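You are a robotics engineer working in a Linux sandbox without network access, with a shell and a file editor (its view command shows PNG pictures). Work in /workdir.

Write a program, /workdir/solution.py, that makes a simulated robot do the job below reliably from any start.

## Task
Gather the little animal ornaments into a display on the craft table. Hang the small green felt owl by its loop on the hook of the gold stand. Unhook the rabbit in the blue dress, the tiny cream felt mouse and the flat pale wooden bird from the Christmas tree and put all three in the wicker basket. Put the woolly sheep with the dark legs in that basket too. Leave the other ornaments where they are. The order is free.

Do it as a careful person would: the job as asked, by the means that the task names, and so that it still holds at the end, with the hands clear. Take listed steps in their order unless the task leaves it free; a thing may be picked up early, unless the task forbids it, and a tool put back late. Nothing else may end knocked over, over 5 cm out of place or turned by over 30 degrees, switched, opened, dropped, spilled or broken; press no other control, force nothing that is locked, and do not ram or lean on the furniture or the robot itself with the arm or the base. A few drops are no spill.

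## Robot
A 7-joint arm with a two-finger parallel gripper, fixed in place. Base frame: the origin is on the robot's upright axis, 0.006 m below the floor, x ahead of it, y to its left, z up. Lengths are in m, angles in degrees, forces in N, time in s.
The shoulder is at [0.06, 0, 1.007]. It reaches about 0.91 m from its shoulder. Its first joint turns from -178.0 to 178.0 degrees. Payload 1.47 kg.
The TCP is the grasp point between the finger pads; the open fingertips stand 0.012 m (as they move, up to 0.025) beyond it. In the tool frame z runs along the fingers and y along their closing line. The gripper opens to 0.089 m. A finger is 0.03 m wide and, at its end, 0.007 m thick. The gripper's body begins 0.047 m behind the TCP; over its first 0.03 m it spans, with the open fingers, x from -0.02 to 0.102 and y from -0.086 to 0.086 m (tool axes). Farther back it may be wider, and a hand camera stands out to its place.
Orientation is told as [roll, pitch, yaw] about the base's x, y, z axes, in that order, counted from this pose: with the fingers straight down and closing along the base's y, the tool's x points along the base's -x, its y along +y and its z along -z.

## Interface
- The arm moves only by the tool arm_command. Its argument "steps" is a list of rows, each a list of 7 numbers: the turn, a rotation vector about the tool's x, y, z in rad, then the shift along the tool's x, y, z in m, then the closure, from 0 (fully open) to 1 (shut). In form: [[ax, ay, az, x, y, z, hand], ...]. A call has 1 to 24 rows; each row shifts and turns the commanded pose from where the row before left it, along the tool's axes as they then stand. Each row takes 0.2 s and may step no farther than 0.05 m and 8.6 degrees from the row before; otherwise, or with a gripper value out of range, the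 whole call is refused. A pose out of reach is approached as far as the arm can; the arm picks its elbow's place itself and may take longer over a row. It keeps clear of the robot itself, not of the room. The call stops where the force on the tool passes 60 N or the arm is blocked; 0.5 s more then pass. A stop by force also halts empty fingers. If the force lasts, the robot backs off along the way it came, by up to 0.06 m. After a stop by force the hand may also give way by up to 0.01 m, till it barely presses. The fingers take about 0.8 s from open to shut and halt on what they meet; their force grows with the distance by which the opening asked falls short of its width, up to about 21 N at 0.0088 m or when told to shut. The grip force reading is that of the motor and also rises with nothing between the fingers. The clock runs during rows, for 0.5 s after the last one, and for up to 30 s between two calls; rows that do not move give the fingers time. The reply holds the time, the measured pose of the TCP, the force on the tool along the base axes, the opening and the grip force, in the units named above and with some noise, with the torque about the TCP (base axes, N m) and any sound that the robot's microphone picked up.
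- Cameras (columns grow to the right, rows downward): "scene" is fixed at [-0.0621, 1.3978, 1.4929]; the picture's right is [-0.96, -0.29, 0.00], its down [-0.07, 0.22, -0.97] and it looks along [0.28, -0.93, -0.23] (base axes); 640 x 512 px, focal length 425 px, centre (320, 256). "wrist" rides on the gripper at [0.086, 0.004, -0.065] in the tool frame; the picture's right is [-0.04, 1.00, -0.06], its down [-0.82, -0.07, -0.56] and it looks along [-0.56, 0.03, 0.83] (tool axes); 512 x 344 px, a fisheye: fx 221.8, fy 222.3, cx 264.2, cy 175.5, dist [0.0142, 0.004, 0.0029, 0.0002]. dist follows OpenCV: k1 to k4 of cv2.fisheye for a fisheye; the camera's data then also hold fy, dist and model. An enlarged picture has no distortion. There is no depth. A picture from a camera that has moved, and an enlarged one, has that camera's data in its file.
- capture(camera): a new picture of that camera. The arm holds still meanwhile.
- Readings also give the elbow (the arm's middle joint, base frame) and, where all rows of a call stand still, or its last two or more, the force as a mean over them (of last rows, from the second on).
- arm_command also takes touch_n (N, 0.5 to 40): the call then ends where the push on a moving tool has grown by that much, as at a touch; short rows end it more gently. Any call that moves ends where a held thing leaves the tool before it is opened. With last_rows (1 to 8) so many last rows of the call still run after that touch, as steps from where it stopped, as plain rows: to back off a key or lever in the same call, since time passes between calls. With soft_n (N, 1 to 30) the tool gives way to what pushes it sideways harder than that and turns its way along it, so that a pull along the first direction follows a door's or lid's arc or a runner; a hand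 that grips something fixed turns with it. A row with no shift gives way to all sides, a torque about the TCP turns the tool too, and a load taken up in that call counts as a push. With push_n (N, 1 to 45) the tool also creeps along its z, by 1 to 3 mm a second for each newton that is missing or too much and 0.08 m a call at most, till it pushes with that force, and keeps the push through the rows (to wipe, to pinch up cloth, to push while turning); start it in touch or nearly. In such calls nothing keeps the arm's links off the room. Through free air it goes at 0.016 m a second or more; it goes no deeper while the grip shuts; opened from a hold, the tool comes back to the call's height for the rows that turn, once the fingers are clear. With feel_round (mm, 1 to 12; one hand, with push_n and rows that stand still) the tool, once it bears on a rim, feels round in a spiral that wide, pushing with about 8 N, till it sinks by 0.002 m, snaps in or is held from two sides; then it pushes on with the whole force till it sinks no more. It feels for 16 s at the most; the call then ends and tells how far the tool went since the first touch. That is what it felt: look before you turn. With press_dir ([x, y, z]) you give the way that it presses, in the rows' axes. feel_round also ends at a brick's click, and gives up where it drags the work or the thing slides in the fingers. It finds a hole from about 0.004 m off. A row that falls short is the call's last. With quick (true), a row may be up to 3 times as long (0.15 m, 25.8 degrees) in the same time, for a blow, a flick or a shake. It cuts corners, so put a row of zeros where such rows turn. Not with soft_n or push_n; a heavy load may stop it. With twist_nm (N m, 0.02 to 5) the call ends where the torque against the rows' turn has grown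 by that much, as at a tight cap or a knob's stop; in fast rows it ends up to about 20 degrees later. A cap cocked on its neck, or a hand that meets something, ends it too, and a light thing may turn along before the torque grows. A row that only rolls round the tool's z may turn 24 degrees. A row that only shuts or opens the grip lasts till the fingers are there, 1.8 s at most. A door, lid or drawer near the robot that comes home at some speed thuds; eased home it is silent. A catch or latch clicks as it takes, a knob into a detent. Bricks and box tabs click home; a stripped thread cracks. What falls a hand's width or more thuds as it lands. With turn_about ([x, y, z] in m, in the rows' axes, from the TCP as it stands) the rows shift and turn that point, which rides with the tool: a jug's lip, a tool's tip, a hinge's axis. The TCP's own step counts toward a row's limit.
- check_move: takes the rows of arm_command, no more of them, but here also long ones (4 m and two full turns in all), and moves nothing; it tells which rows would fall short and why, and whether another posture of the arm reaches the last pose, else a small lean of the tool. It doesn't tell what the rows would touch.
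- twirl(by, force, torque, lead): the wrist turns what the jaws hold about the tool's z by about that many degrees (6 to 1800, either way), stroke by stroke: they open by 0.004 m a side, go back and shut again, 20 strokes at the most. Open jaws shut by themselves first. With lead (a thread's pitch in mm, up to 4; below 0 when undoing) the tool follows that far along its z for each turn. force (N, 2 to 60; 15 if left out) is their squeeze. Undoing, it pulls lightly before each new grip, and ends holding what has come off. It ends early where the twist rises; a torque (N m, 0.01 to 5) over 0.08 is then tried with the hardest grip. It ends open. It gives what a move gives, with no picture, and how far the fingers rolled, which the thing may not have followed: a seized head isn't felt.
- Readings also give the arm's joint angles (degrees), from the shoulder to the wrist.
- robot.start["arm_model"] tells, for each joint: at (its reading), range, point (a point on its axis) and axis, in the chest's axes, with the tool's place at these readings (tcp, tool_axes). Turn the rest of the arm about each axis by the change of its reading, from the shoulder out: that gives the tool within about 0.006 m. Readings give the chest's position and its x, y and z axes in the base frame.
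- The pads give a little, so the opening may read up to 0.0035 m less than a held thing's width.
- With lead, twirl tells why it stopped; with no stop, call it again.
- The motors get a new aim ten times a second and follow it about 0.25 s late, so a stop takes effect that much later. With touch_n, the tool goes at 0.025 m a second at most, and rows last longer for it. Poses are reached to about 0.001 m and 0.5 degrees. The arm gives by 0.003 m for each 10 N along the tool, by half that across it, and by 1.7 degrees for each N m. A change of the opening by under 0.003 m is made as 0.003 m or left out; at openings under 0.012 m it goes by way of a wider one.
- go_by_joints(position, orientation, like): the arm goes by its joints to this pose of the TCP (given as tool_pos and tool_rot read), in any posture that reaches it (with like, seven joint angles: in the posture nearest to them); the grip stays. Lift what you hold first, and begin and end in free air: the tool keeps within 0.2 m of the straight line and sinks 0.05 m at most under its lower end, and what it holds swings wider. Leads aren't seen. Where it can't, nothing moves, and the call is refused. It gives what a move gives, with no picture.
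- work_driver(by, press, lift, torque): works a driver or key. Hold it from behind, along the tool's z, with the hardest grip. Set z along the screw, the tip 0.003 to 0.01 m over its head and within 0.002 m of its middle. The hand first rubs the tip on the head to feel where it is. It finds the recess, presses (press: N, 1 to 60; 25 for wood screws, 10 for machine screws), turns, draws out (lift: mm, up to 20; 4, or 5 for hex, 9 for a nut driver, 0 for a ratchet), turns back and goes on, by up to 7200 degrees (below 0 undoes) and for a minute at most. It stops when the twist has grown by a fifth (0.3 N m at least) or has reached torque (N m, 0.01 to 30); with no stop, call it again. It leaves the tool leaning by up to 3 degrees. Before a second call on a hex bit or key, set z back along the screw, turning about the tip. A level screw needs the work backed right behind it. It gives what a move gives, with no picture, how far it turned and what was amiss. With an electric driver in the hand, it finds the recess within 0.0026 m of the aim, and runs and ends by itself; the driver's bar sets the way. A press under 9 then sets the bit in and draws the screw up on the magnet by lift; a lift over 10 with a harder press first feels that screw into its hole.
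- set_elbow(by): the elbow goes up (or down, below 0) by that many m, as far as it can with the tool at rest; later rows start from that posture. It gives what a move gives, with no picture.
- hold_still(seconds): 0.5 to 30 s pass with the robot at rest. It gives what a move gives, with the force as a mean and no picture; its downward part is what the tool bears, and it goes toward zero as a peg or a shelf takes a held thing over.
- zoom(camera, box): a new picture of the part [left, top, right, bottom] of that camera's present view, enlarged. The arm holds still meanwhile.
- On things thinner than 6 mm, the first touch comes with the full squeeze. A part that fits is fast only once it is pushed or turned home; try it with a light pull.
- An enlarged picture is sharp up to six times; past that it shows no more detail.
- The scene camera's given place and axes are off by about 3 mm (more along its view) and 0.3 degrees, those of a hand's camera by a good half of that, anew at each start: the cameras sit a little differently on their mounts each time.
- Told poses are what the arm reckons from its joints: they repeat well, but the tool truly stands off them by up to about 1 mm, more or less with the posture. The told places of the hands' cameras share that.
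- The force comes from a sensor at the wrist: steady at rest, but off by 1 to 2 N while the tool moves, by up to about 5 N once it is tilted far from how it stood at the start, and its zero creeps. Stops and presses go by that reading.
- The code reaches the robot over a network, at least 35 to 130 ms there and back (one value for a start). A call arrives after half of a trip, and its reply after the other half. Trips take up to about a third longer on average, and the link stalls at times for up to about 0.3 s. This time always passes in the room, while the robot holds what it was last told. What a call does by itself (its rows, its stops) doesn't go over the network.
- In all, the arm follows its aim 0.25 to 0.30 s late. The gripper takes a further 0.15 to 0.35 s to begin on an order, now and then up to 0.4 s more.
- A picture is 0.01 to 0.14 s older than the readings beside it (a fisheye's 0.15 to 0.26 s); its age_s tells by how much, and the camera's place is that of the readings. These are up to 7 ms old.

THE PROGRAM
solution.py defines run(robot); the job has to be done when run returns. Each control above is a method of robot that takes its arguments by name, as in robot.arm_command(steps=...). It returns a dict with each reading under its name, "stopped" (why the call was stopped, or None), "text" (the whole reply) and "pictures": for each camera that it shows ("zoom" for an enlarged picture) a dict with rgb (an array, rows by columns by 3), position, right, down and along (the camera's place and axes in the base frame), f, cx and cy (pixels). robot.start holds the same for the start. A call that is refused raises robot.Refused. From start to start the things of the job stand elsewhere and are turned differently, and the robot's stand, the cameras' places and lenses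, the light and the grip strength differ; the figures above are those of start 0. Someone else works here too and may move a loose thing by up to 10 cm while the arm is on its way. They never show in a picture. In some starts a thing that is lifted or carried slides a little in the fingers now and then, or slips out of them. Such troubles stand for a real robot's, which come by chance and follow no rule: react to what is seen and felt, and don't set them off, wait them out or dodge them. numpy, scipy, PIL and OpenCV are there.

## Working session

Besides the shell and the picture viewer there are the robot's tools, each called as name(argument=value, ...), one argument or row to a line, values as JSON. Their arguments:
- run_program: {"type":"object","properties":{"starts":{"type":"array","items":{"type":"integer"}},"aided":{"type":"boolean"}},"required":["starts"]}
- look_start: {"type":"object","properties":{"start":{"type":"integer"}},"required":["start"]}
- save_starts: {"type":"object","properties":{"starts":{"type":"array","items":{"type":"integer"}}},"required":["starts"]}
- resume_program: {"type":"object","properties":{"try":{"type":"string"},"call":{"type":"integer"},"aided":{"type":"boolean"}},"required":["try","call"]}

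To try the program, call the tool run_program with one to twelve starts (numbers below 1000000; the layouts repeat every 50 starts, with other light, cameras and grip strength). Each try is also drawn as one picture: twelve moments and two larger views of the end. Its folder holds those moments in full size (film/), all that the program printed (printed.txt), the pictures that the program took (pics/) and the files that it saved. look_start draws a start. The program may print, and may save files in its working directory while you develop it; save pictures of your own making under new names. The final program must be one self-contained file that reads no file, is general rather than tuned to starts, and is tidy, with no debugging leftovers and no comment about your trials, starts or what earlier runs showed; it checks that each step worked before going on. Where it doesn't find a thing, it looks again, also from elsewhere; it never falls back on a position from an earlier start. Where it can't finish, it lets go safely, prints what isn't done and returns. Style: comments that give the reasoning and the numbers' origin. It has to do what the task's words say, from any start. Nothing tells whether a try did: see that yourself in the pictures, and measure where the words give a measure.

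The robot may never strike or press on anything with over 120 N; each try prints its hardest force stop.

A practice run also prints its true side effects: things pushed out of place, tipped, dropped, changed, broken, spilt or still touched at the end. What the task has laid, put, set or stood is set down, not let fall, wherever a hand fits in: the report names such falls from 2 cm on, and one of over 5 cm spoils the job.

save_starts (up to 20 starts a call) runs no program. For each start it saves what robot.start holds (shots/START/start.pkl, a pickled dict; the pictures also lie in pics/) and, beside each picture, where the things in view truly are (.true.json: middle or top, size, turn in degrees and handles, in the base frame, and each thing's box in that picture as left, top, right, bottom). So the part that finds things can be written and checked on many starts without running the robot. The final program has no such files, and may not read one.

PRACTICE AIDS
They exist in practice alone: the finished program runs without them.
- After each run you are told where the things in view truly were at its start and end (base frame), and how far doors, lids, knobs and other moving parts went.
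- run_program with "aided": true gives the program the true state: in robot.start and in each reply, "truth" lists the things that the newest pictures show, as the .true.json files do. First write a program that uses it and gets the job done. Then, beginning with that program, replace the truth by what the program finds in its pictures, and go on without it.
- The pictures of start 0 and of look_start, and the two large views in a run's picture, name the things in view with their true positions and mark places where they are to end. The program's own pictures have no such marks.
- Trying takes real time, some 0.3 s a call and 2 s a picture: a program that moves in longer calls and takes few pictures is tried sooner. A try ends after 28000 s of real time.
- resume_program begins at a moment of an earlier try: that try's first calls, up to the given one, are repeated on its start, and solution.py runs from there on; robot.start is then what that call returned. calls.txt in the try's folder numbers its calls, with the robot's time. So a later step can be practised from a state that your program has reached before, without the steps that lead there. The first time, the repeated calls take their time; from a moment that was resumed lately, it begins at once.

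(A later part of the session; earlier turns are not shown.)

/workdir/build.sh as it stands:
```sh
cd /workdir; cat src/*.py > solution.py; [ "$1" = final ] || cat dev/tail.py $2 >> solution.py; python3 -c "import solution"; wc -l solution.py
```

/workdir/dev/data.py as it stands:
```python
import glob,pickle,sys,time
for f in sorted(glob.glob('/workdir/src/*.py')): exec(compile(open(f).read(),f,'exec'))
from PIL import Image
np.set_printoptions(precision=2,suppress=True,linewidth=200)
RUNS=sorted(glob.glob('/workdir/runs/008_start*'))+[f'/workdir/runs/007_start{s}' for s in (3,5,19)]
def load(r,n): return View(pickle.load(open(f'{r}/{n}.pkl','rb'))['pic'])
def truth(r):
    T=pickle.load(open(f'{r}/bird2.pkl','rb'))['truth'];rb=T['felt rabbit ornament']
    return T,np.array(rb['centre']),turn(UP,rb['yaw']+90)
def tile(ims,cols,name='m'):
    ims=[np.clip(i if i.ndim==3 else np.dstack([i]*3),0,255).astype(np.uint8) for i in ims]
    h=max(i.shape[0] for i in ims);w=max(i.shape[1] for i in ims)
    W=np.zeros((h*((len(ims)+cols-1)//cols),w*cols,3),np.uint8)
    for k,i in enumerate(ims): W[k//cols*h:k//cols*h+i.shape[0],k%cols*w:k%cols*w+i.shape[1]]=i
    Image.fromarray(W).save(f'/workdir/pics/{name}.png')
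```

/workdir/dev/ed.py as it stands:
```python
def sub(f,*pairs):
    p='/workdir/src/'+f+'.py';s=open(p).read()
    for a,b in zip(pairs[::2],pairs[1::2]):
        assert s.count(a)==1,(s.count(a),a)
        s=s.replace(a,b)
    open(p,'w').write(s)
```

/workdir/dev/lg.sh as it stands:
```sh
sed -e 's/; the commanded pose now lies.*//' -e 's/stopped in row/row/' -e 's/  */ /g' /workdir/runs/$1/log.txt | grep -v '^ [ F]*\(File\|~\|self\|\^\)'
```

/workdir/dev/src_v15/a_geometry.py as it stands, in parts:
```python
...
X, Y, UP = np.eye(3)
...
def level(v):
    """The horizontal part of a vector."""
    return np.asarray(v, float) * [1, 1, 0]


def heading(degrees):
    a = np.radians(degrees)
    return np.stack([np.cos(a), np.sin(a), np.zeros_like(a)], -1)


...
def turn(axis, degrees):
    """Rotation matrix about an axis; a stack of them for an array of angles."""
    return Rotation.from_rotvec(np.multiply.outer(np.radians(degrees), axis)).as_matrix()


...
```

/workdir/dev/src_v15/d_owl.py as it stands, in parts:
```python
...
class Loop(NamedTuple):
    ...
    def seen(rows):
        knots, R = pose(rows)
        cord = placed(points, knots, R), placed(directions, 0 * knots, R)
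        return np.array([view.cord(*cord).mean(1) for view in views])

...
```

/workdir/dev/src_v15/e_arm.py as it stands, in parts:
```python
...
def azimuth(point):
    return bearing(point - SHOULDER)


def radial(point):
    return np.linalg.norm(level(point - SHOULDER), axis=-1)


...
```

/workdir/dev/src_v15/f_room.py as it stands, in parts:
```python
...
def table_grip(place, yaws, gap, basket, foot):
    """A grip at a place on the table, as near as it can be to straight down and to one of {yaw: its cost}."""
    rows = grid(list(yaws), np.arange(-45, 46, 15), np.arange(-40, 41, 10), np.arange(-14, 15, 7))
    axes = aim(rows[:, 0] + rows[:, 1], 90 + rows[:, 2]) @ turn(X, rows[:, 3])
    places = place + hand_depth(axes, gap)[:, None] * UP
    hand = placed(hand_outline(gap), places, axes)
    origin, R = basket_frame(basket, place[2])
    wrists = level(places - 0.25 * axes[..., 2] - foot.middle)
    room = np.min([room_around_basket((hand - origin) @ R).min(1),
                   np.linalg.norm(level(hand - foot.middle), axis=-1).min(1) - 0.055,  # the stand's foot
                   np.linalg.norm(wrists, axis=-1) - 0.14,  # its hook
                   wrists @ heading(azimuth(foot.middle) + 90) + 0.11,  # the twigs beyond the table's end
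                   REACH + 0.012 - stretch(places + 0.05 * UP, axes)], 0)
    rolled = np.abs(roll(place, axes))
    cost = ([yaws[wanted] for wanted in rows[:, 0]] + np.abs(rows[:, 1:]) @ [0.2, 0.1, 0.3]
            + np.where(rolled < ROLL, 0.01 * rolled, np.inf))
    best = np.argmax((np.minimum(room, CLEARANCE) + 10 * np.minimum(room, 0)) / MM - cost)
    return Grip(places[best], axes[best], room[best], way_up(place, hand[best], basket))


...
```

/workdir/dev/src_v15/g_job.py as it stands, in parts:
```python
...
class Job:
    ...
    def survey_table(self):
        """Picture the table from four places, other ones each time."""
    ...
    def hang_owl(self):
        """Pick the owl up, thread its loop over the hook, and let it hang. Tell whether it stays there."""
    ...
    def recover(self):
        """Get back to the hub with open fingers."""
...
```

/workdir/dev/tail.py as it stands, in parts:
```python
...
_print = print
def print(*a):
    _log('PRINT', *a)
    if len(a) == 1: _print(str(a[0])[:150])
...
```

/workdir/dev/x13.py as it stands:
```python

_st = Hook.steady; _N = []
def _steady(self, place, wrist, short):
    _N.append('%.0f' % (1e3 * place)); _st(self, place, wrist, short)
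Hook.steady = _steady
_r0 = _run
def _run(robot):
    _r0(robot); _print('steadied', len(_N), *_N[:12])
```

run_program(
  starts=[197,347,526,527,528,529,531,533,535,538,542,545],
)

```text
start 197: the program ran to its end; ended at 495 s after 273 calls; force stops 0; side effects: none; picture: runs/118_start197/film.png
truly, at the start (base frame, m): felt owl ornament middle [0.41, -0.061, 0.772], turned -4.0 degrees; display stand hook top [0.606, -0.03, 1.061], turned 178.0 degrees; wooden bird ornament middle [0.091, -0.516, 1.39], turned -95.0 degrees; wicker basket middle [0.338, 0.292, 0.806], turned 93.0 degrees; felt rabbit ornament middle [0.082, -0.601, 1.589], turned -95.0 degrees; felt mouse ornament middle [0.127, -0.532, 1.517], turned -94.0 degrees; felt sheep ornament middle [0.287, -0.08, 0.771], turned -2.0 degrees
truly, at the end (base frame, m): felt owl ornament middle [0.607, -0.019, 1.022], turned 119.0 degrees; display stand hook top [0.606, -0.03, 1.061], turned 178.0 degrees; wooden bird ornament middle [0.319, 0.202, 0.774], turned 103.0 degrees; wicker basket middle [0.338, 0.292, 0.806], turned 93.0 degrees; felt rabbit ornament middle [0.343, 0.306, 0.795], turned -154.0 degrees; felt mouse ornament middle [0.297, 0.327, 0.779], turned -119.0 degrees; felt sheep ornament middle [0.377, 0.275, 0.779], turned 89.0 degrees
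truly, parts that move: green fold-out ornament cover turns from 0 (shut) to 355 (open) degrees: -0 at the start, -0 to -0 on the way, -0 at the end; brown fold-out ornament cover turns from 0 (shut) to 355 (open) degrees: 354.8 at the start, 354.8 to 354.8 on the way, 354.8 at the end
All five animals are in their places.
steadied 0

start 347: the program ran to its end; ended at 473 s after 267 calls; force stops 0; side effects: none; picture: runs/118_start347/film.png
truly, at the start (base frame, m): felt owl ornament middle [0.41, -0.062, 0.772], turned -2.0 degrees; display stand hook top [0.606, -0.03, 1.061], turned 178.0 degrees; wicker basket middle [0.338, 0.292, 0.806], turned 93.0 degrees; felt rabbit ornament middle [0.082, -0.601, 1.589], turned -95.0 degrees; felt mouse ornament middle [0.127, -0.532, 1.517], turned -94.0 degrees; felt sheep ornament middle [0.288, -0.08, 0.771], turned -1.0 degrees
truly, at the end (base frame, m): felt owl ornament middle [0.606, -0.019, 1.022], turned 118.0 degrees; display stand hook top [0.606, -0.03, 1.061], turned 178.0 degrees; wooden bird ornament middle [0.358, 0.39, 0.774], turned -65.0 degrees; wicker basket middle [0.339, 0.293, 0.806], turned 93.0 degrees; felt rabbit ornament middle [0.337, 0.273, 0.795], turned 31.0 degrees; felt mouse ornament middle [0.309, 0.287, 0.775], turned -101.0 degrees; felt sheep ornament middle [0.375, 0.287, 0.779], turned 77.0 degrees
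truly, parts that move: green fold-out ornament cover turns from 0 (shut) to 355 (open) degrees: -0 at the start, -0 to -0 on the way, -0 at the end; brown fold-out ornament cover turns from 0 (shut) to 355 (open) degrees: 354.8 at the start, 354.8 to 354.8 on the way, 354.8 at the end
All five animals are in their places.
steadied 0

start 526: the program ran to its end; ended at 469 s after 264 calls; force stops 0; side effects: none; picture: runs/118_start526/film.png
truly, at the start (base frame, m): felt owl ornament middle [0.549, -0.026, 0.782], turned -1.0 degrees; display stand hook top [0.737, 0.015, 1.071], turned -165.0 degrees; wooden bird ornament middle [0.249, -0.494, 1.4], turned -92.0 degrees; wicker basket middle [0.49, 0.18, 0.818], turned 92.0 degrees; felt rabbit ornament middle [0.243, -0.579, 1.599], turned -92.0 degrees; felt mouse ornament middle [0.285, -0.509, 1.527], turned -92.0 degrees; felt sheep ornament middle [0.427, -0.051, 0.782], turned 0.0 degrees
truly, at the end (base frame, m): felt owl ornament middle [0.736, 0.019, 1.032], turned 127.0 degrees; display stand hook top [0.737, 0.015, 1.071], turned -165.0 degrees; wooden bird ornament middle [0.52, 0.102, 0.785], turned 102.0 degrees; wicker basket middle [0.493, 0.18, 0.818], turned 92.0 degrees; felt rabbit ornament middle [0.498, 0.205, 0.805], turned -90.0 degrees; felt mouse ornament middle [0.523, 0.202, 0.79], turned 72.0 degrees; felt sheep ornament middle [0.531, 0.17, 0.79], turned 103.0 degrees
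truly, parts that move: green fold-out ornament cover turns from 0 (shut) to 355 (open) degrees: -0 at the start, -0 to -0 on the way, -0 at the end; brown fold-out ornament cover turns from 0 (shut) to 355 (open) degrees: 354.8 at the start, 354.8 to 354.8 on the way, 354.8 at the end
All five animals are in their places.
steadied 0

start 527: the program ran to its end; ended at 477 s after 273 calls; force stops 0; side effects: none; picture: runs/118_start527/film.png
truly, at the start (base frame, m): felt owl ornament middle [0.401, 0.483, 0.782], turned 50.0 degrees; display stand hook top [0.529, 0.654, 1.071], turned -131.0 degrees; wicker basket middle [0.076, 0.669, 0.817], turned 124.0 degrees; felt rabbit ornament middle [0.644, -0.1, 1.598], turned -41.0 degrees; felt mouse ornament middle [0.615, -0.024, 1.526], turned -41.0 degrees; felt sheep ornament middle [0.345, 0.373, 0.781], turned 52.0 degrees; large lace bow middle [0.498, -0.152, 1.135], turned -41.0 degrees; large ribbon bow middle [0.527, -0.229, 1.247], turned -41.0 degrees; pink paper honeycomb drop middle [0.564, -0.219, 1.072], turned -41.0 degrees; knitted skate ornament middle [0.595, -0.273, 1.334], turned -41.0 degrees; teal paper honeycomb ball middle [0.727, 0.188, 1.311], turned -41.0 degrees
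truly, at the end (base frame, m): felt owl ornament middle [0.522, 0.659, 1.031], turned 170.0 degrees; display stand hook top [0.529, 0.654, 1.071], turned -131.0 degrees; wooden bird ornament middle [0.113, 0.628, 0.799], turned -126.0 degrees; wicker basket middle [0.076, 0.67, 0.817], turned 124.0 degrees; felt rabbit ornament middle [0.072, 0.69, 0.808], turned -168.0 degrees; felt mouse ornament middle [0.121, 0.651, 0.789], turned 83.0 degrees; felt sheep ornament middle [0.075, 0.69, 0.788], turned -48.0 degrees
truly, parts that move: green fold-out ornament cover turns from 0 (shut) to 355 (open) degrees: -0 at the start, -0 to -0 on the way, -0 at the end; right table drawer slides from 0 (shut) to 320 (open) mm: 0 at the start, 0 to 0 on the way, 0 at the end; brown fold-out ornament cover turns from 0 (shut) to 355 (open) degrees: 354.8 at the start, 354.8 to 354.8 on the way, 354.8 at the end
All five animals are in their places.
steadied 0

start 528: the program ran to its end; ended at 458 s after 265 calls; force stops 0; side effects: none; picture: runs/118_start528/film.png
truly, at the start (base frame, m): felt owl ornament middle [0.405, 0.353, 0.78], turned 44.0 degrees; display stand hook top [0.559, 0.507, 1.068], turned -132.0 degrees; wooden bird ornament middle [0.511, -0.193, 1.397], turned -49.0 degrees; wicker basket middle [0.206, 0.423, 0.816], turned 130.0 degrees; felt rabbit ornament middle [0.566, -0.258, 1.596], turned -49.0 degrees; felt mouse ornament middle [0.548, -0.178, 1.524], turned -48.0 degrees; felt sheep ornament middle [0.334, 0.252, 0.779], turned 44.0 degrees; large lace bow middle [0.415, -0.289, 1.133], turned -49.0 degrees; large ribbon bow middle [0.433, -0.37, 1.245], turned -49.0 degrees; teal paper honeycomb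 ball middle [0.687, 0.017, 1.309], turned -49.0 degrees; pink paper honeycomb drop middle [0.471, -0.364, 1.07], turned -49.0 degrees; knitted skate ornament middle [0.494, -0.422, 1.331], turned -49.0 degrees
truly, at the end (base frame, m): felt owl ornament middle [0.551, 0.515, 1.029], turned 167.0 degrees; display stand hook top [0.559, 0.507, 1.068], turned -132.0 degrees; wooden bird ornament middle [0.134, 0.454, 0.783], turned -20.0 degrees; wicker basket middle [0.206, 0.424, 0.816], turned 129.0 degrees; felt rabbit ornament middle [0.204, 0.409, 0.798], turned 46.0 degrees; felt mouse ornament middle [0.259, 0.418, 0.787], turned 117.0 degrees; felt sheep ornament middle [0.217, 0.469, 0.787], turned 125.0 degrees
truly, parts that move: green fold-out ornament cover turns from 0 (shut) to 355 (open) degrees: -0 at the start, -0 to -0 on the way, -0 at the end; brown fold-out ornament cover turns from 0 (shut) to 355 (open) degrees: 354.8 at the start, 354.8 to 354.8 on the way, 354.8 at the end
All five animals are in their places.
steadied 0

start 529: the program ran to its end; ended at 475 s after 268 calls; force stops 0; side effects: none; picture: runs/118_start529/film.png
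truly, at the start (base frame, m): felt owl ornament middle [0.41, 0.421, 0.783], turned 50.0 degrees; display stand hook top [0.531, 0.599, 1.072], turned -128.0 degrees; wooden bird ornament middle [0.585, -0.106, 1.401], turned -41.0 degrees; wicker basket middle [0.146, 0.565, 0.819], turned -75.0 degrees; felt rabbit ornament middle [0.648, -0.164, 1.6], turned -41.0 degrees; felt mouse ornament middle [0.619, -0.087, 1.528], turned -41.0 degrees; felt sheep ornament middle [0.353, 0.312, 0.783], turned 52.0 degrees; large lace bow middle [0.502, -0.215, 1.136], turned -41.0 degrees; large ribbon bow middle [0.53, -0.292, 1.249], turned -41.0 degrees; pink paper honeycomb drop middle [0.567, -0.282, 1.074], turned -41.0 degrees; teal paper honeycomb ball middle [0.733, 0.124, 1.313], turned -41.0 degrees
truly, at the end (base frame, m): felt owl ornament middle [0.524, 0.604, 1.033], turned 176.0 degrees; display stand hook top [0.531, 0.599, 1.072], turned -128.0 degrees; wooden bird ornament middle [0.175, 0.508, 0.786], turned -171.0 degrees; wicker basket middle [0.146, 0.565, 0.819], turned -75.0 degrees; felt rabbit ornament middle [0.136, 0.546, 0.794], turned 0.0 degrees; felt mouse ornament middle [0.102, 0.614, 0.787], turned -88.0 degrees; felt sheep ornament middle [0.182, 0.559, 0.791], turned 105.0 degrees
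truly, parts that move: green fold-out ornament cover turns from 0 (shut) to 355 (open) degrees: -0 at the start, -0 to -0 on the way, -0 at the end; brown fold-out ornament cover turns from 0 (shut) to 355 (open) degrees: 354.8 at the start, 354.8 to 354.8 on the way, 354.8 at the end
All five animals are in their places.
steadied 0

start 531: the program ran to its end; ended at 490 s after 272 calls; force stops 0; side effects: none; picture: runs/118_start531/film.png
truly, at the start (base frame, m): felt owl ornament middle [0.508, -0.031, 0.768], turned 2.0 degrees; display stand hook top [0.721, -0.008, 1.057], turned 161.0 degrees; wicker basket middle [0.407, 0.356, 0.803], turned 100.0 degrees; felt rabbit ornament middle [0.231, -0.598, 1.585], turned -89.0 degrees; felt sheep ornament middle [0.389, -0.061, 0.767], turned 4.0 degrees
truly, at the end (base frame, m): felt owl ornament middle [0.726, 0.002, 1.018], turned 106.0 degrees; display stand hook top [0.722, -0.008, 1.057], turned 161.0 degrees; wooden bird ornament middle [0.362, 0.407, 0.771], turned -126.0 degrees; wicker basket middle [0.407, 0.356, 0.803], turned 100.0 degrees; felt rabbit ornament middle [0.401, 0.327, 0.801], turned 20.0 degrees; felt mouse ornament middle [0.425, 0.373, 0.775], turned 73.0 degrees; felt sheep ornament middle [0.427, 0.336, 0.777], turned -87.0 degrees
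truly, parts that move: green fold-out ornament cover turns from 0 (shut) to 355 (open) degrees: -0 at the start, -0 to -0 on the way, -0 at the end; brown fold-out ornament cover turns from 0 (shut) to 355 (open) degrees: 354.8 at the start, 354.8 to 354.8 on the way, 354.8 at the end
All five animals are in their places.
steadied 0

start 533: the program ran to its end; ended at 513 s after 281 calls; force stops 0; side effects: none; picture: runs/118_start533/film.png
truly, at the start (base frame, m): felt owl ornament middle [0.665, 0.127, 0.781], turned 6.0 degrees; display stand hook top [0.866, 0.209, 1.07], turned -162.0 degrees; wicker basket middle [0.572, 0.403, 0.817], turned -68.0 degrees; felt rabbit ornament middle [0.436, -0.461, 1.597], turned -85.0 degrees; felt sheep ornament middle [0.548, 0.087, 0.78], turned 8.0 degrees; large lace bow middle [0.295, -0.398, 1.134], turned -85.0 degrees
truly, at the end (base frame, m): felt owl ornament middle [0.862, 0.223, 1.031], turned 129.0 degrees; display stand hook top [0.866, 0.209, 1.07], turned -162.0 degrees; wooden bird ornament middle [0.6, 0.324, 0.807], turned 116.0 degrees; wicker basket middle [0.573, 0.404, 0.817], turned -68.0 degrees; felt rabbit ornament middle [0.573, 0.425, 0.796], turned -169.0 degrees; felt mouse ornament middle [0.56, 0.474, 0.785], turned 122.0 degrees; felt sheep ornament middle [0.587, 0.408, 0.788], turned -75.0 degrees
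truly, parts that move: right table drawer slides from 0 (shut) to 320 (open) mm: 0 at the start, 0 to 0 on the way, 0 at the end; green fold-out ornament cover turns from 0 (shut) to 355 (open) degrees: -0 at the start, -0 to -0 on the way, -0 at the end; brown fold-out ornament cover turns from 0 (shut) to 355 (open) degrees: 354.8 at the start, 354.8 to 354.8 on the way, 354.8 at the end
All five animals are in their places.
steadied 1 25

start 535: the program ran to its end; ended at 932 s after 557 calls; force stops 0; side effects: display stand was pushed out of place; display stand was dropped, not set down; picture: runs/118_start535/film.png
truly, at the start (base frame, m): felt owl ornament middle [0.428, 0.463, 0.776], turned 46.0 degrees; display stand hook top [0.535, 0.642, 1.065], turned -127.0 degrees; wooden bird ornament middle [0.567, -0.075, 1.394], turned -45.0 degrees; wicker basket middle [0.225, 0.583, 0.81], turned 55.0 degrees; felt rabbit ornament middle [0.626, -0.137, 1.593], turned -45.0 degrees; felt mouse ornament middle [0.603, -0.058, 1.521], turned -45.0 degrees; felt sheep ornament middle [0.363, 0.357, 0.776], turned 47.0 degrees; large lace bow middle [0.477, -0.178, 1.13], turned -45.0 degrees; large ribbon bow middle [0.5, -0.257, 1.242], turned -45.0 degrees; pink paper honeycomb drop middle [0.537, -0.249, 1.067], turned -45.0 degrees; knitted skate ornament middle [0.564, -0.305, 1.328], turned -45.0 degrees; teal paper honeycomb ball middle [0.73, 0.145, 1.306], turned -45.0 degrees
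truly, at the end (base frame, m): felt owl ornament middle [0.542, 0.729, 0.776], turned -93.0 degrees; display stand hook top [0.181, 0.559, 1.073], turned -52.0 degrees; wooden bird ornament middle [0.181, 0.489, 0.779], turned 30.0 degrees; wicker basket middle [0.208, 0.589, 0.81], turned 50.0 degrees; felt rabbit ornament middle [0.148, 0.601, 0.787], turned 146.0 degrees; felt mouse ornament middle [0.299, 0.634, 0.779], turned 30.0 degrees; felt sheep ornament middle [0.182, 0.598, 0.796], turned -131.0 degrees
truly, parts that move: right table drawer slides from 0 (shut) to 320 (open) mm: 0 at the start, 0 to 0 on the way, 0 at the end; green fold-out ornament cover turns from 0 (shut) to 355 (open) degrees: -0 at the start, -0 to -0 on the way, -0 at the end
The sheep: it slipped from the fingers.
The sheep: it was not seen in the basket.
The owl: it slipped from the fingers.
The owl: the arm fell short of a pose.
The owl: the arm fell short of a pose.
The owl: the arm fell short of a pose.
The owl: the arm fell short of a pose.
The owl: the arm fell short of a pose.
The owl: the owl was not seen on the table.
Not done: the owl.
steadied 0

start 538: the program ran to its end; ended at 510 s after 274 calls; force stops 0; side effects: none; picture: runs/118_start538/film.png
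truly, at the start (base frame, m): felt owl ornament middle [0.601, -0.025, 0.768], turned -5.0 degrees; display stand hook top [0.801, -0.025, 1.057], turned 155.0 degrees; wooden bird ornament middle [0.268, -0.47, 1.386], turned -96.0 degrees; wicker basket middle [0.539, 0.336, 0.804], turned 88.0 degrees; felt rabbit ornament middle [0.257, -0.555, 1.585], turned -96.0 degrees; felt mouse ornament middle [0.304, -0.487, 1.513], turned -96.0 degrees; felt sheep ornament middle [0.478, -0.041, 0.767], turned -4.0 degrees
truly, at the end (base frame, m): felt owl ornament middle [0.806, -0.015, 1.018], turned 103.0 degrees; display stand hook top [0.801, -0.025, 1.057], turned 155.0 degrees; wooden bird ornament middle [0.564, 0.261, 0.771], turned 100.0 degrees; wicker basket middle [0.539, 0.336, 0.804], turned 88.0 degrees; felt rabbit ornament middle [0.54, 0.354, 0.792], turned -145.0 degrees; felt mouse ornament middle [0.507, 0.318, 0.776], turned -114.0 degrees; felt sheep ornament middle [0.577, 0.333, 0.776], turned 90.0 degrees
truly, parts that move: green fold-out ornament cover turns from 0 (shut) to 355 (open) degrees: -0 at the start, -0 to -0 on the way, -0 at the end; brown fold-out ornament cover turns from 0 (shut) to 355 (open) degrees: 354.8 at the start, 354.8 to 354.8 on the way, 354.8 at the end
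All five animals are in their places.
steadied 0

start 542: the program ran to its end; ended at 465 s after 276 calls; force stops 0; side effects: none; picture: runs/118_start542/film.png
truly, at the start (base frame, m): felt owl ornament middle [0.351, 0.426, 0.782], turned 50.0 degrees; display stand hook top [0.479, 0.609, 1.07], turned -144.0 degrees; wooden bird ornament middle [0.53, -0.103, 1.399], turned -41.0 degrees; wicker basket middle [0.095, 0.55, 0.818], turned -35.0 degrees; felt rabbit ornament middle [0.593, -0.159, 1.598], turned -41.0 degrees; felt mouse ornament middle [0.564, -0.083, 1.526], turned -40.0 degrees; felt sheep ornament middle [0.293, 0.313, 0.781], turned 53.0 degrees; large lace bow middle [0.448, -0.212, 1.135], turned -41.0 degrees; large ribbon bow middle [0.477, -0.289, 1.247], turned -41.0 degrees; teal paper honeycomb ball middle [0.675, 0.13, 1.311], turned -41.0 degrees; pink paper honeycomb drop middle [0.514, -0.278, 1.072], turned -41.0 degrees; knitted skate ornament middle [0.545, -0.332, 1.333], turned -41.0 degrees
truly, at the end (base frame, m): felt owl ornament middle [0.47, 0.62, 1.031], turned 151.0 degrees; display stand hook top [0.479, 0.609, 1.07], turned -144.0 degrees; wooden bird ornament middle [0.081, 0.564, 0.794], turned -85.0 degrees; wicker basket middle [0.097, 0.553, 0.818], turned -35.0 degrees; felt rabbit ornament middle [0.107, 0.539, 0.818], turned 77.0 degrees; felt mouse ornament middle [0.099, 0.589, 0.789], turned 121.0 degrees; felt sheep ornament middle [0.117, 0.554, 0.788], turned -35.0 degrees
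truly, parts that move: green fold-out ornament cover turns from 0 (shut) to 355 (open) degrees: -0 at the start, -0 to -0 on the way, -0 at the end; brown fold-out ornament cover turns from 0 (shut) to 355 (open) degrees: 354.8 at the start, 354.8 to 354.8 on the way, 354.8 at the end
All five animals are in their places.
steadied 0

start 545: the program ran to its end; ended at 462 s after 267 calls; force stops 0; side effects: none; picture: runs/118_start545/film.png
truly, at the start (base frame, m): felt owl ornament middle [0.547, 0.041, 0.773], turned 3.0 degrees; display stand hook top [0.759, 0.059, 1.062], turned 162.0 degrees; wooden bird ornament middle [0.265, -0.437, 1.391], turned -90.0 degrees; wicker basket middle [0.489, 0.293, 0.806], turned -71.0 degrees; felt rabbit ornament middle [0.262, -0.522, 1.59], turned -90.0 degrees; felt mouse ornament middle [0.302, -0.45, 1.518], turned -90.0 degrees; felt sheep ornament middle [0.427, 0.013, 0.772], turned 5.0 degrees
truly, at the end (base frame, m): felt owl ornament middle [0.763, 0.07, 1.023], turned 109.0 degrees; display stand hook top [0.759, 0.059, 1.062], turned 162.0 degrees; wooden bird ornament middle [0.481, 0.217, 0.775], turned 74.0 degrees; wicker basket middle [0.489, 0.293, 0.806], turned -71.0 degrees; felt rabbit ornament middle [0.487, 0.31, 0.796], turned -126.0 degrees; felt mouse ornament middle [0.509, 0.32, 0.78], turned 87.0 degrees; felt sheep ornament middle [0.527, 0.294, 0.78], turned 115.0 degrees
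truly, parts that move: green fold-out ornament cover turns from 0 (shut) to 355 (open) degrees: -0 at the start, -0 to -0 on the way, -0 at the end; brown fold-out ornament cover turns from 0 (shut) to 355 (open) degrees: 354.8 at the start, 354.8 to 354.8 on the way, 354.8 at the end
All five animals are in their places.
steadied 0
```

```bash
cd /workdir; sh dev/lg.sh 118_start535 | cut -c1-200 | awk '/PRINT The owl: it slipped/{f=1} f{print; n++} n>105{exit}' | grep -v 'survey_table\|set_down\|basket/4'; sh dev/lg.sh 118_start535 | cut -c1-200 | grep -B8 'PRINT The owl: it slipped'
```

```text
PRINT The owl: it slipped from the fingers.
283 to_table:1254 t471 [0.223 0.387 1.218] [ 29 -5 35 79 3 105 -3] [-0.1 -0.5 -0.3] 0.0 22.8
284 untwist:865 t473 [0.222 0.387 1.221] [ 55 -4 12 78 1 105 -1] [-0.2 -0.2 -0.1] 0.0 22.4
293 to_table:1247 t492 [0.41 0.45 0.934] [ 54 21 -2 96 1 64 -91] [-0.4 -0.5 -0.4] 0.0601 0.0
294 to_table:1254 t495 [0.223 0.386 1.219] [ 62 -4 5 79 0 104 -1] [ 0. -0.4 0.2] 0.0601 0.1
295 untwist:865 t497 [0.223 0.387 1.22 ] [ 62 -4 5 79 0 105 -1] [-0.1 -0.2 0. ] 0.0601 0.1
296 to_table:1254 t498 [0.223 0.387 1.22 ] [ 62 -4 5 78 0 105 0] [ 0. -0.3 0.1] 0.0601 0.1
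297 untwist:865 t498 [0.223 0.387 1.22 ] [ 62 -4 5 78 0 105 0] [ 0.1 -0.4 0.1] 0.0601 0.0
 FIT Lying foot/4 likeness=0.83 middle=[0.555 0.607 0.787] yaw=13.04 origin=[0.555 0.607 0.787]
 FIT Lying foot/4 likeness=0.42 middle=[0.435 0.663 0.75 ] yaw=202.46 origin=[0.435 0.663 0.75 ]
306 look_at_stand:1366 t513 [0.454 0.423 1.118] [ 64 -10 -17 126 13 15 -19] [-0.5 -0.3 -0.2] 0.0601 0.1
308 look_at_stand:1366 t515 [0.382 0.481 1.169] [ 51 -12 6 119 -19 24 26] [-0.4 -0.5 -0.1] 0.0601 0.0
310 look_at_stand:1366 t516 [0.312 0.539 1.118] [ 47 -4 23 115 -46 33 65] [-0.6 -0.6 -0.2] 0.0601 0.0
 FIT Stand score=0.95 foot=[0.569 0.616 0.758] yaw=142.8 out=[-0.796 0.605 0. ] tip=[0.509 0.661 1.064] bend=[0.516 0.656 1.056]
 FIT Lying owl/4 likeness=0.68 middle=[0.54 0.724 0.783] yaw=211.53 origin=[0.518 0.711 0.783]
 FIT Lying owl/4 likeness=0.5 middle=[0.316 0.784 0.773] yaw=114.31 origin=[0.305 0.807 0.773]
313 look_at_animal:1315 t521 [0.325 0.535 0.978] [ 43 6 21 121 -16 22 20] [-0.6 -0.4 -0.1] 0.0888 0.0
315 look_at_animal:1315 t522 [0.417 0.474 0.978] [ 33 6 20 122 1 20 -5] [-0.4 -0.8 0.2] 0.0888 0.0
 FIT Lying owl/2 likeness=0.72 middle=[0.543 0.725 0.777] yaw=211.22 origin=[0.521 0.712 0.777]
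 FIT Lying owl/2 likeness=0.46 middle=[0.585 0.638 0.775] yaw=306.76 origin=[0.601 0.618 0.775]
 FIT Lying fit:owl/2 likeness=0.72 middle=[0.545 0.727 0.775] yaw=209.4 origin=[0.523 0.715 0.775]
 FIT Loop lying_loop knot=[0.525 0.716 0.773] seen=[0.601 0.457]
 FIT Loop lying_loop knot=[0.569 0.73 0.773] seen=[0.15 0.287]
317 set_fingertips:1390 t525 [0.417 0.474 0.978] [ 33 6 20 122 0 20 -4] [-0.5 -0.5 -0.1] 0.0 22.4
318 set_fingertips:1391 t528 [0.506 0.75 0.911] [ 59 66 0 50 -19 12 7] [-0.4 -0.4 -0.3] 0.0 22.8
319 set_fingertips:1393 t532 [0.507 0.75 0.813] [ 59 86 4 24 -15 26 -1] [-0.4 -0.4 -0.1] 0.0 22.3 out of reach, approached as far as the arm can: row 21 (row 21: the arm is stretched; short by 0.005 m
320 set_fingertips:1393 t533 [0.506 0.748 0.809] [ 59 87 2 22 -12 27 -2] [-0.4 -0.4 -0.1] 0.0 22.8 out of reach, approached as far as the arm can: row 2 (row 2: the arm is stretched; short by 0.005 m 
PRINT The owl: the arm fell short of a pose.
321 to_table:1247 t536 [0.507 0.749 0.91 ] [ 60 66 -2 51 -15 11 4] [-0.6 -0.5 -0.2] 0.0 22.8
322 to_table:1254 t540 [0.223 0.386 1.22 ] [ 58 -4 9 79 1 105 0] [-0.4 -0.2 0.4] 0.0 23.0
323 untwist:865 t541 [0.223 0.387 1.22 ] [ 58 -4 9 79 1 105 0] [-0.3 -0.2 0.1] 0.0 22.5
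332 to_table:1247 t561 [0.41 0.461 0.934] [ 56 22 -4 93 2 64 -91] [-0.3 -0.3 -0.1] 0.0596 0.1
333 to_table:1254 t564 [0.223 0.387 1.219] [ 65 -4 2 79 0 104 0] [-0.1 0. -0.5] 0.0596 0.0
334 untwist:865 t564 [0.223 0.387 1.22 ] [ 64 -4 2 78 0 105 0] [-0.2 -0.4 0. ] 0.0596 0.0
335 to_table:1254 t565 [0.223 0.388 1.221] [ 65 -4 2 79 0 105 0] [-0.1 -0.3 -0.3] 0.0601 0.1
336 untwist:865 t566 [0.223 0.386 1.22 ] [ 64 -4 2 79 0 105 0] [-0.7 -0.6 0.3] 0.0596 0.0
 FIT Lying foot/4 likeness=0.83 middle=[0.557 0.603 0.782] yaw=321.19 origin=[0.557 0.603 0.782]
 FIT Lying foot/4 likeness=0.82 middle=[0.563 0.612 0.774] yaw=290.95 origin=[0.563 0.612 0.774]
345 look_at_stand:1366 t580 [0.455 0.419 1.118] [ 67 -11 -20 127 10 15 -17] [-0.2 -0.4 0.4] 0.0601 0.0
347 look_at_stand:1366 t581 [0.384 0.478 1.168] [ 53 -12 4 120 -21 24 27] [-0.6 -0.2 -0.1] 0.0596 0.0
349 look_at_stand:1366 t582 [0.314 0.537 1.119] [ 50 -4 20 115 -47 33 65] [-0.2 -0.3 -0.2] 0.0596 0.0
 FIT Stand score=0.77 foot=[0.568 0.616 0.758] yaw=143.38 out=[-0.803 0.596 0. ] tip=[0.508 0.661 1.064] bend=[0.516 0.655 1.056]
 FIT Lying owl/4 likeness=0.65 middle=[0.544 0.728 0.774] yaw=212.91 origin=[0.523 0.714 0.774]
 FIT Lying owl/4 likeness=0.36 middle=[0.328 0.786 0.765] yaw=410.04 origin=[0.344 0.805 0.765]
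352 look_at_animal:1315 t586 [0.325 0.531 0.978] [ 46 6 18 122 -14 22 18] [-0.3 -0.1 0.1] 0.0888 0.1
354 look_at_animal:1315 t588 [0.416 0.47 0.977] [ 36 5 16 123 2 20 -6] [-0.3 0. 0.1] 0.0888 0.0
 FIT Lying owl/2 likeness=0.65 middle=[0.543 0.731 0.772] yaw=215.05 origin=[0.523 0.716 0.772]
 FIT Lying owl/2 likeness=0.46 middle=[0.588 0.639 0.77 ] yaw=491.94 origin=[0.571 0.657 0.77 ]
 FIT Lying fit:owl/2 likeness=0.66 middle=[0.546 0.733 0.768] yaw=210.75 origin=[0.524 0.72 0.768]
 FIT Loop lying_loop knot=[0.527 0.725 0.764] seen=[0.6 0.223]
 FIT Loop lying_loop knot=[0.564 0.738 0.76 ] seen=[0.149 0.226]
356 set_fingertips:1390 t591 [0.417 0.47 0.977] [ 36 5 16 123 2 20 -6] [-0.2 -0.2 -0.1] 0.0 20.2
357 set_fingertips:1391 t594 [0.507 0.756 0.914] [ 60 67 -3 51 -15 5 5] [-0.4 -0.7 1.3] 0.0 20.2
358 set_fingertips:1393 t598 [0.507 0.753 0.818] [ 59 85 3 26 -13 23 -3] [-0.5 -0.4 -0.1] 0.0 20.4 out of reach, approached as far as the arm can: row 20 (row 20: the arm is stretched; short by 0.004 
359 set_fingertips:1393 t599 [0.506 0.752 0.813] [ 59 88 2 22 -10 25 -5] [-0.5 -0.3 0. ] 0.0 20.0 out of reach, approached as far as the arm can: row 2 (row 2: the arm is stretched; short by 0.005 m a
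PRINT The owl: the arm fell short of a pose.
360 to_table:1247 t602 [0.507 0.755 0.915] [ 60 67 -3 51 -15 6 5] [-0.3 -0.4 -0.1] 0.0 20.1
361 to_table:1254 t605 [0.223 0.387 1.22 ] [ 58 -4 8 78 0 105 -1] [-0.2 -0.6 0.1] 0.0 20.5
362 untwist:865 t606 [0.223 0.387 1.22 ] [ 58 -4 8 78 0 105 -1] [-0.3 -0.3 0.1] 0.0 19.6
371 to_table:1247 t628 [0.41 0.46 0.933] [ 63 23 -12 93 5 64 -93] [ 0.1 -0.2 -0.1] 0.0601 0.1
372 to_table:1254 t630 [0.221 0.385 1.22 ] [ 73 -5 -5 80 -1 104 1] [-0.1 0. 0. ] 0.0601 0.1
373 untwist:865 t632 [0.223 0.387 1.219] [ 73 -4 -5 79 0 105 0] [0.2 0. 0. ] 0.0601 0.1
374 to_table:1254 t632 [0.223 0.387 1.22 ] [ 73 -3 -6 78 0 106 0] [-0.2 -0.3 0.1] 0.0601 0.2
375 untwist:865 t633 [0.223 0.387 1.219] [ 73 -4 -6 78 0 105 0] [-0.2 -0.2 0. ] 0.0601 0.1
 FIT Lying foot/4 likeness=0.82 middle=[0.56 0.604 0.771] yaw=355.18 origin=[0.56 0.604 0.771]
 FIT Lying foot/4 likeness=0.79 middle=[0.563 0.612 0.769] yaw=303.94 origin=[0.563 0.612 0.769]
384 look_at_stand:1366 t650 [0.457 0.421 1.119] [ 71 -11 -23 126 8 14 -16] [-0.3 -0.3 0.1] 0.0601 0.1
275 pick_up:1449 t458 [0.414 0.475 0.784] [ 43 37 12 98 -9 46 107] [-0.3 -0.3 0.7] 0.058 0.2 row 11: TOUCH
276 pick_up:1455 t459 [0.413 0.475 0.789] [ 43 36 12 98 -9 47 106] [ 0. -0.3 -0.1] 0.058 0.0
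277 take:829 t460 [0.413 0.475 0.79 ] [ 43 36 12 98 -9 47 106] [-0.1 -0.4 0.3] 0.0153 28.1
278 take:830 t462 [0.413 0.475 0.79 ] [ 43 36 12 98 -9 47 106] [-0.7 -1.3 2.6] 0.0153 27.8
279 pick_up:1458 t463 [0.413 0.475 0.829] [ 43 32 12 97 -8 51 106] [-0.3 -0.3 -0.3] 0.0153 27.4
280 pick_up:1458 t465 [0.412 0.476 0.899] [ 44 28 12 92 -7 61 106] [ 0. -0.4 -0.5] 0.0153 27.7
281 approach:1093 t467 [0.395 0.474 0.911] [ 38 25 21 94 -11 62 58] [-0.1 -0.3 0. ] 0.0153 28.1
282 approach:1093 t469 [0.378 0.469 0.924] [ 28 16 30 110 -11 47 8] [-0.1 -0.4 0. ] 0.0 23.2 heard: thud, thud, thud row 7: the held thing left the tool; the commanded pose is now the measured one
PRINT The owl: it slipped from the fingers.
```

View /workdir/runs/118_start535/film.png

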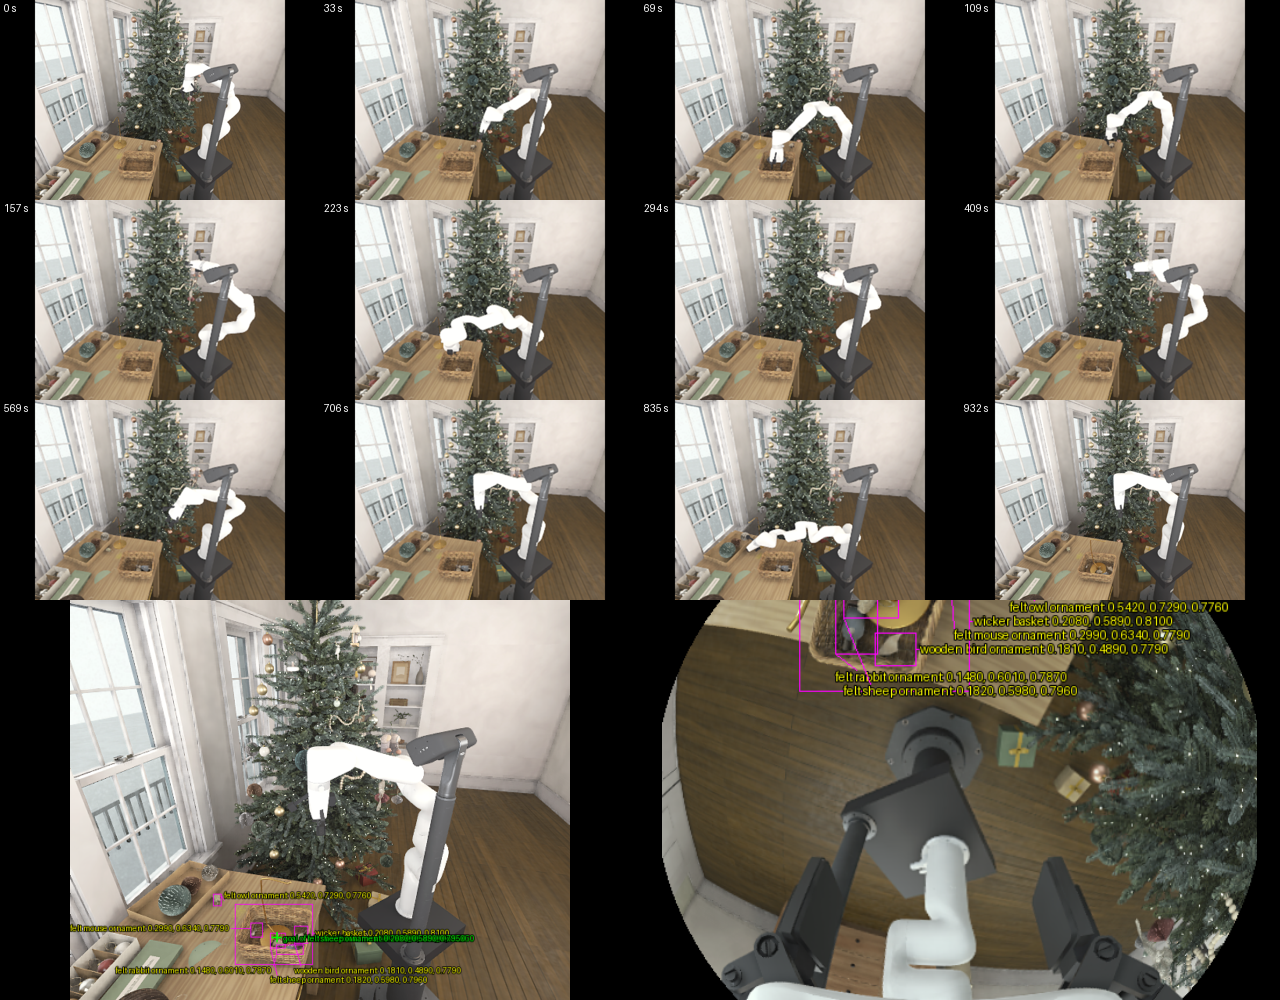

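```bash
cd /workdir; sh dev/lg.sh 118_start535 | cut -c1-170 | grep -A3 'fell short' | tail -5; head -c 600 runs/110_start501/calls.txt; echo; wc -l runs/110_start501/calls.txt; ls -d runs/*_start501; sh dev/lg.sh 110_start501 | cut -c1-160 | grep -E 'owl/2|Stand|pick_up|set_fing|shove' | head -20; sh dev/lg.sh 110_start501 | tail -2 | cut -c1-100
```

```text
--
PRINT The owl: the arm fell short of a pose.
489 to_table:1247 t839 [0.526 0.727 0.912] [ 73 67 -29 52 18 16 33] [-0.4 -0.4 0.2] 0.0 18.7
490 to_table:1254 t842 [0.224 0.386 1.219] [ 87 -4 -19 79 -1 105 1] [-0.3 -0.3 -0.3] 0.0 18.3
491 untwist:865 t844 [0.223 0.387 1.22 ] [ 68 -4 -1 79 0 105 0] [-0.3 -0.3 0. ] 0.0 18.4
1 0.1 s capture
2 0.1 s capture
3 1.4 s arm_command
4 4.4 s arm_command
5 5.8 s arm_command
6 7.3 s go_by_joints
7 8.8 s arm_command
8 8.9 s capture
9 11.0 s arm_command
10 12.0 s go_by_joints
11 13.8 s arm_command
12 14.0 s capture
13 16.4 s arm_command
14 16.6 s capture
15 18.4 s arm_command
16 18.4 s capture
17 20.1 s arm_command
18 20.1 s capture
19 32.2 s arm_command
20 32.2 s capture
21 37.3 s arm_command
22 37.5 s zoom
23 39.6 s arm_command
24 39.6 s zoom
25 44.7 s arm_command
26 44.7 s zoom
27 48.2 s arm_command
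28 51.5 s arm_command
29 52.3 s arm_command
30 54.1 s arm_command
31 55.2 
130 runs/110_start501/calls.txt
runs/094_start501
runs/096_start501
runs/110_start501
7 to_table:1241 t246 [0.292 0.35 1.219] [ 64 -4 -7 79 -1 105 0] [-0.2 -0.5 -0.8] 0.0888 0.1
8 untwist:852 t247 [0.291 0.35 1.22 ] [ 64 -4 -7 79 -1 105 0] [-0.4 0. -0.5] 0.0888 0.0
```

```bash
cd /workdir; cat > dev/t_beyond.py <<'EOF'
from data import *
import re,os
for r in sorted(glob.glob('/workdir/runs/*')):
    if not os.path.exists(r+'/log.txt'): continue
    foot=None;seen=set()
    for l in open(r+'/log.txt'):
        if 'Lying foot/4' in l and 'foot/4' not in prev: foot=np.array(re.search(r'middle=\[(.*?)\]',l)[1].split(),float)
        prev=l
        m=re.match(r'(\d+) (set_fingertips|take):\d+ t\d+ \[(.*?)\]',l)
        if m and foot is not None:
            p=np.array(m[3].split(),float)
            if p[2]>0.83: continue
            d=level(foot-p);o=azimuth(p);lat=abs(d@heading(o+90));al=d@heading(o)
            if max(lat-0.16,al+0.03)<0.06 and (m[2],round(lat,2)) not in seen:
                seen.add((m[2],round(lat,2)));print(r.split('/')[-1],m[1],m[2],'lat %.3f along %.3f r %.2f'%(lat,al,radial(p)))
EOF
cd dev; python3 t_beyond.py
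```

```text
112_start514 30 take lat 0.110 along 0.010 r 0.70
118_start535 319 set_fingertips lat 0.114 along -0.098 r 0.87
118_start535 358 set_fingertips lat 0.120 along -0.103 r 0.88
118_start535 487 set_fingertips lat 0.091 along -0.086 r 0.86
```

```bash
cd /workdir/dev; python3 - <<'EOF'
from ed import *
sub('f_room',
'''    wrists = level(places - 0.25 * axes[..., 2] - foot.middle)
''','''    wrists = level(places - 0.25 * axes[..., 2] - foot.middle)
    beyond, beside, _ = ((places - foot.middle) @ turn(UP, azimuth(place))).T
''',
'''                   np.linalg.norm(wrists, axis=-1) - 0.14,  # its hook
''','''                   np.linalg.norm(wrists, axis=-1) - 0.14,  # its hook
                   np.maximum(0.04 - beyond, np.abs(beside) - 0.16),  # the way there, which must not lead under it
''')
EOF
cat > x16.py <<'EOF'

def _run(robot):
    job = Job(robot); job.table_end = azimuth(np.array([0.56, 0.61, 0])) - 8
    job.survey_table()
    try: job.hang_owl()
    except Trouble as t: _print(t)
    job.recover()
EOF
cd ..; sh build.sh dev dev/x16.py
```

```text
1767 solution.py
```

resume_program(
  try="118_start535",
  call=295,
)

```text
start 535: the program ran to its end; ended at 528 s after 25 calls; force stops 0; side effects: none; picture: runs/119_start535/film.png
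truly, at the start (base frame, m): felt owl ornament middle [0.428, 0.463, 0.776], turned 46.0 degrees; display stand hook top [0.535, 0.642, 1.065], turned -127.0 degrees; wooden bird ornament middle [0.567, -0.075, 1.394], turned -45.0 degrees; wicker basket middle [0.225, 0.583, 0.81], turned 55.0 degrees; felt rabbit ornament middle [0.626, -0.137, 1.593], turned -45.0 degrees; felt mouse ornament middle [0.603, -0.058, 1.521], turned -45.0 degrees; felt sheep ornament middle [0.363, 0.357, 0.776], turned 47.0 degrees; large lace bow middle [0.477, -0.178, 1.13], turned -45.0 degrees; large ribbon bow middle [0.5, -0.257, 1.242], turned -45.0 degrees; pink paper honeycomb drop middle [0.537, -0.249, 1.067], turned -45.0 degrees; knitted skate ornament middle [0.564, -0.305, 1.328], turned -45.0 degrees; teal paper honeycomb ball middle [0.73, 0.145, 1.306], turned -45.0 degrees
truly, at the end (base frame, m): felt owl ornament middle [0.531, 0.719, 0.776], turned -57.0 degrees; display stand hook top [0.535, 0.642, 1.065], turned -127.0 degrees; wooden bird ornament middle [0.192, 0.493, 0.779], turned 32.0 degrees; wicker basket middle [0.228, 0.587, 0.81], turned 54.0 degrees; felt rabbit ornament middle [0.208, 0.564, 0.794], turned -151.0 degrees; felt mouse ornament middle [0.257, 0.575, 0.784], turned 35.0 degrees; felt sheep ornament middle [0.198, 0.604, 0.783], turned -135.0 degrees
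truly, parts that move: right table drawer slides from 0 (shut) to 320 (open) mm: 0 at the start, 0 to 0 on the way, 0 at the end; green fold-out ornament cover turns from 0 (shut) to 355 (open) degrees: -0 at the start, -0 to -0 on the way, -0 at the end
there is no room for the hand beside it
```

```bash
cd /workdir; sh build.sh dev dev/x13.py
```

```text
1768 solution.py
```

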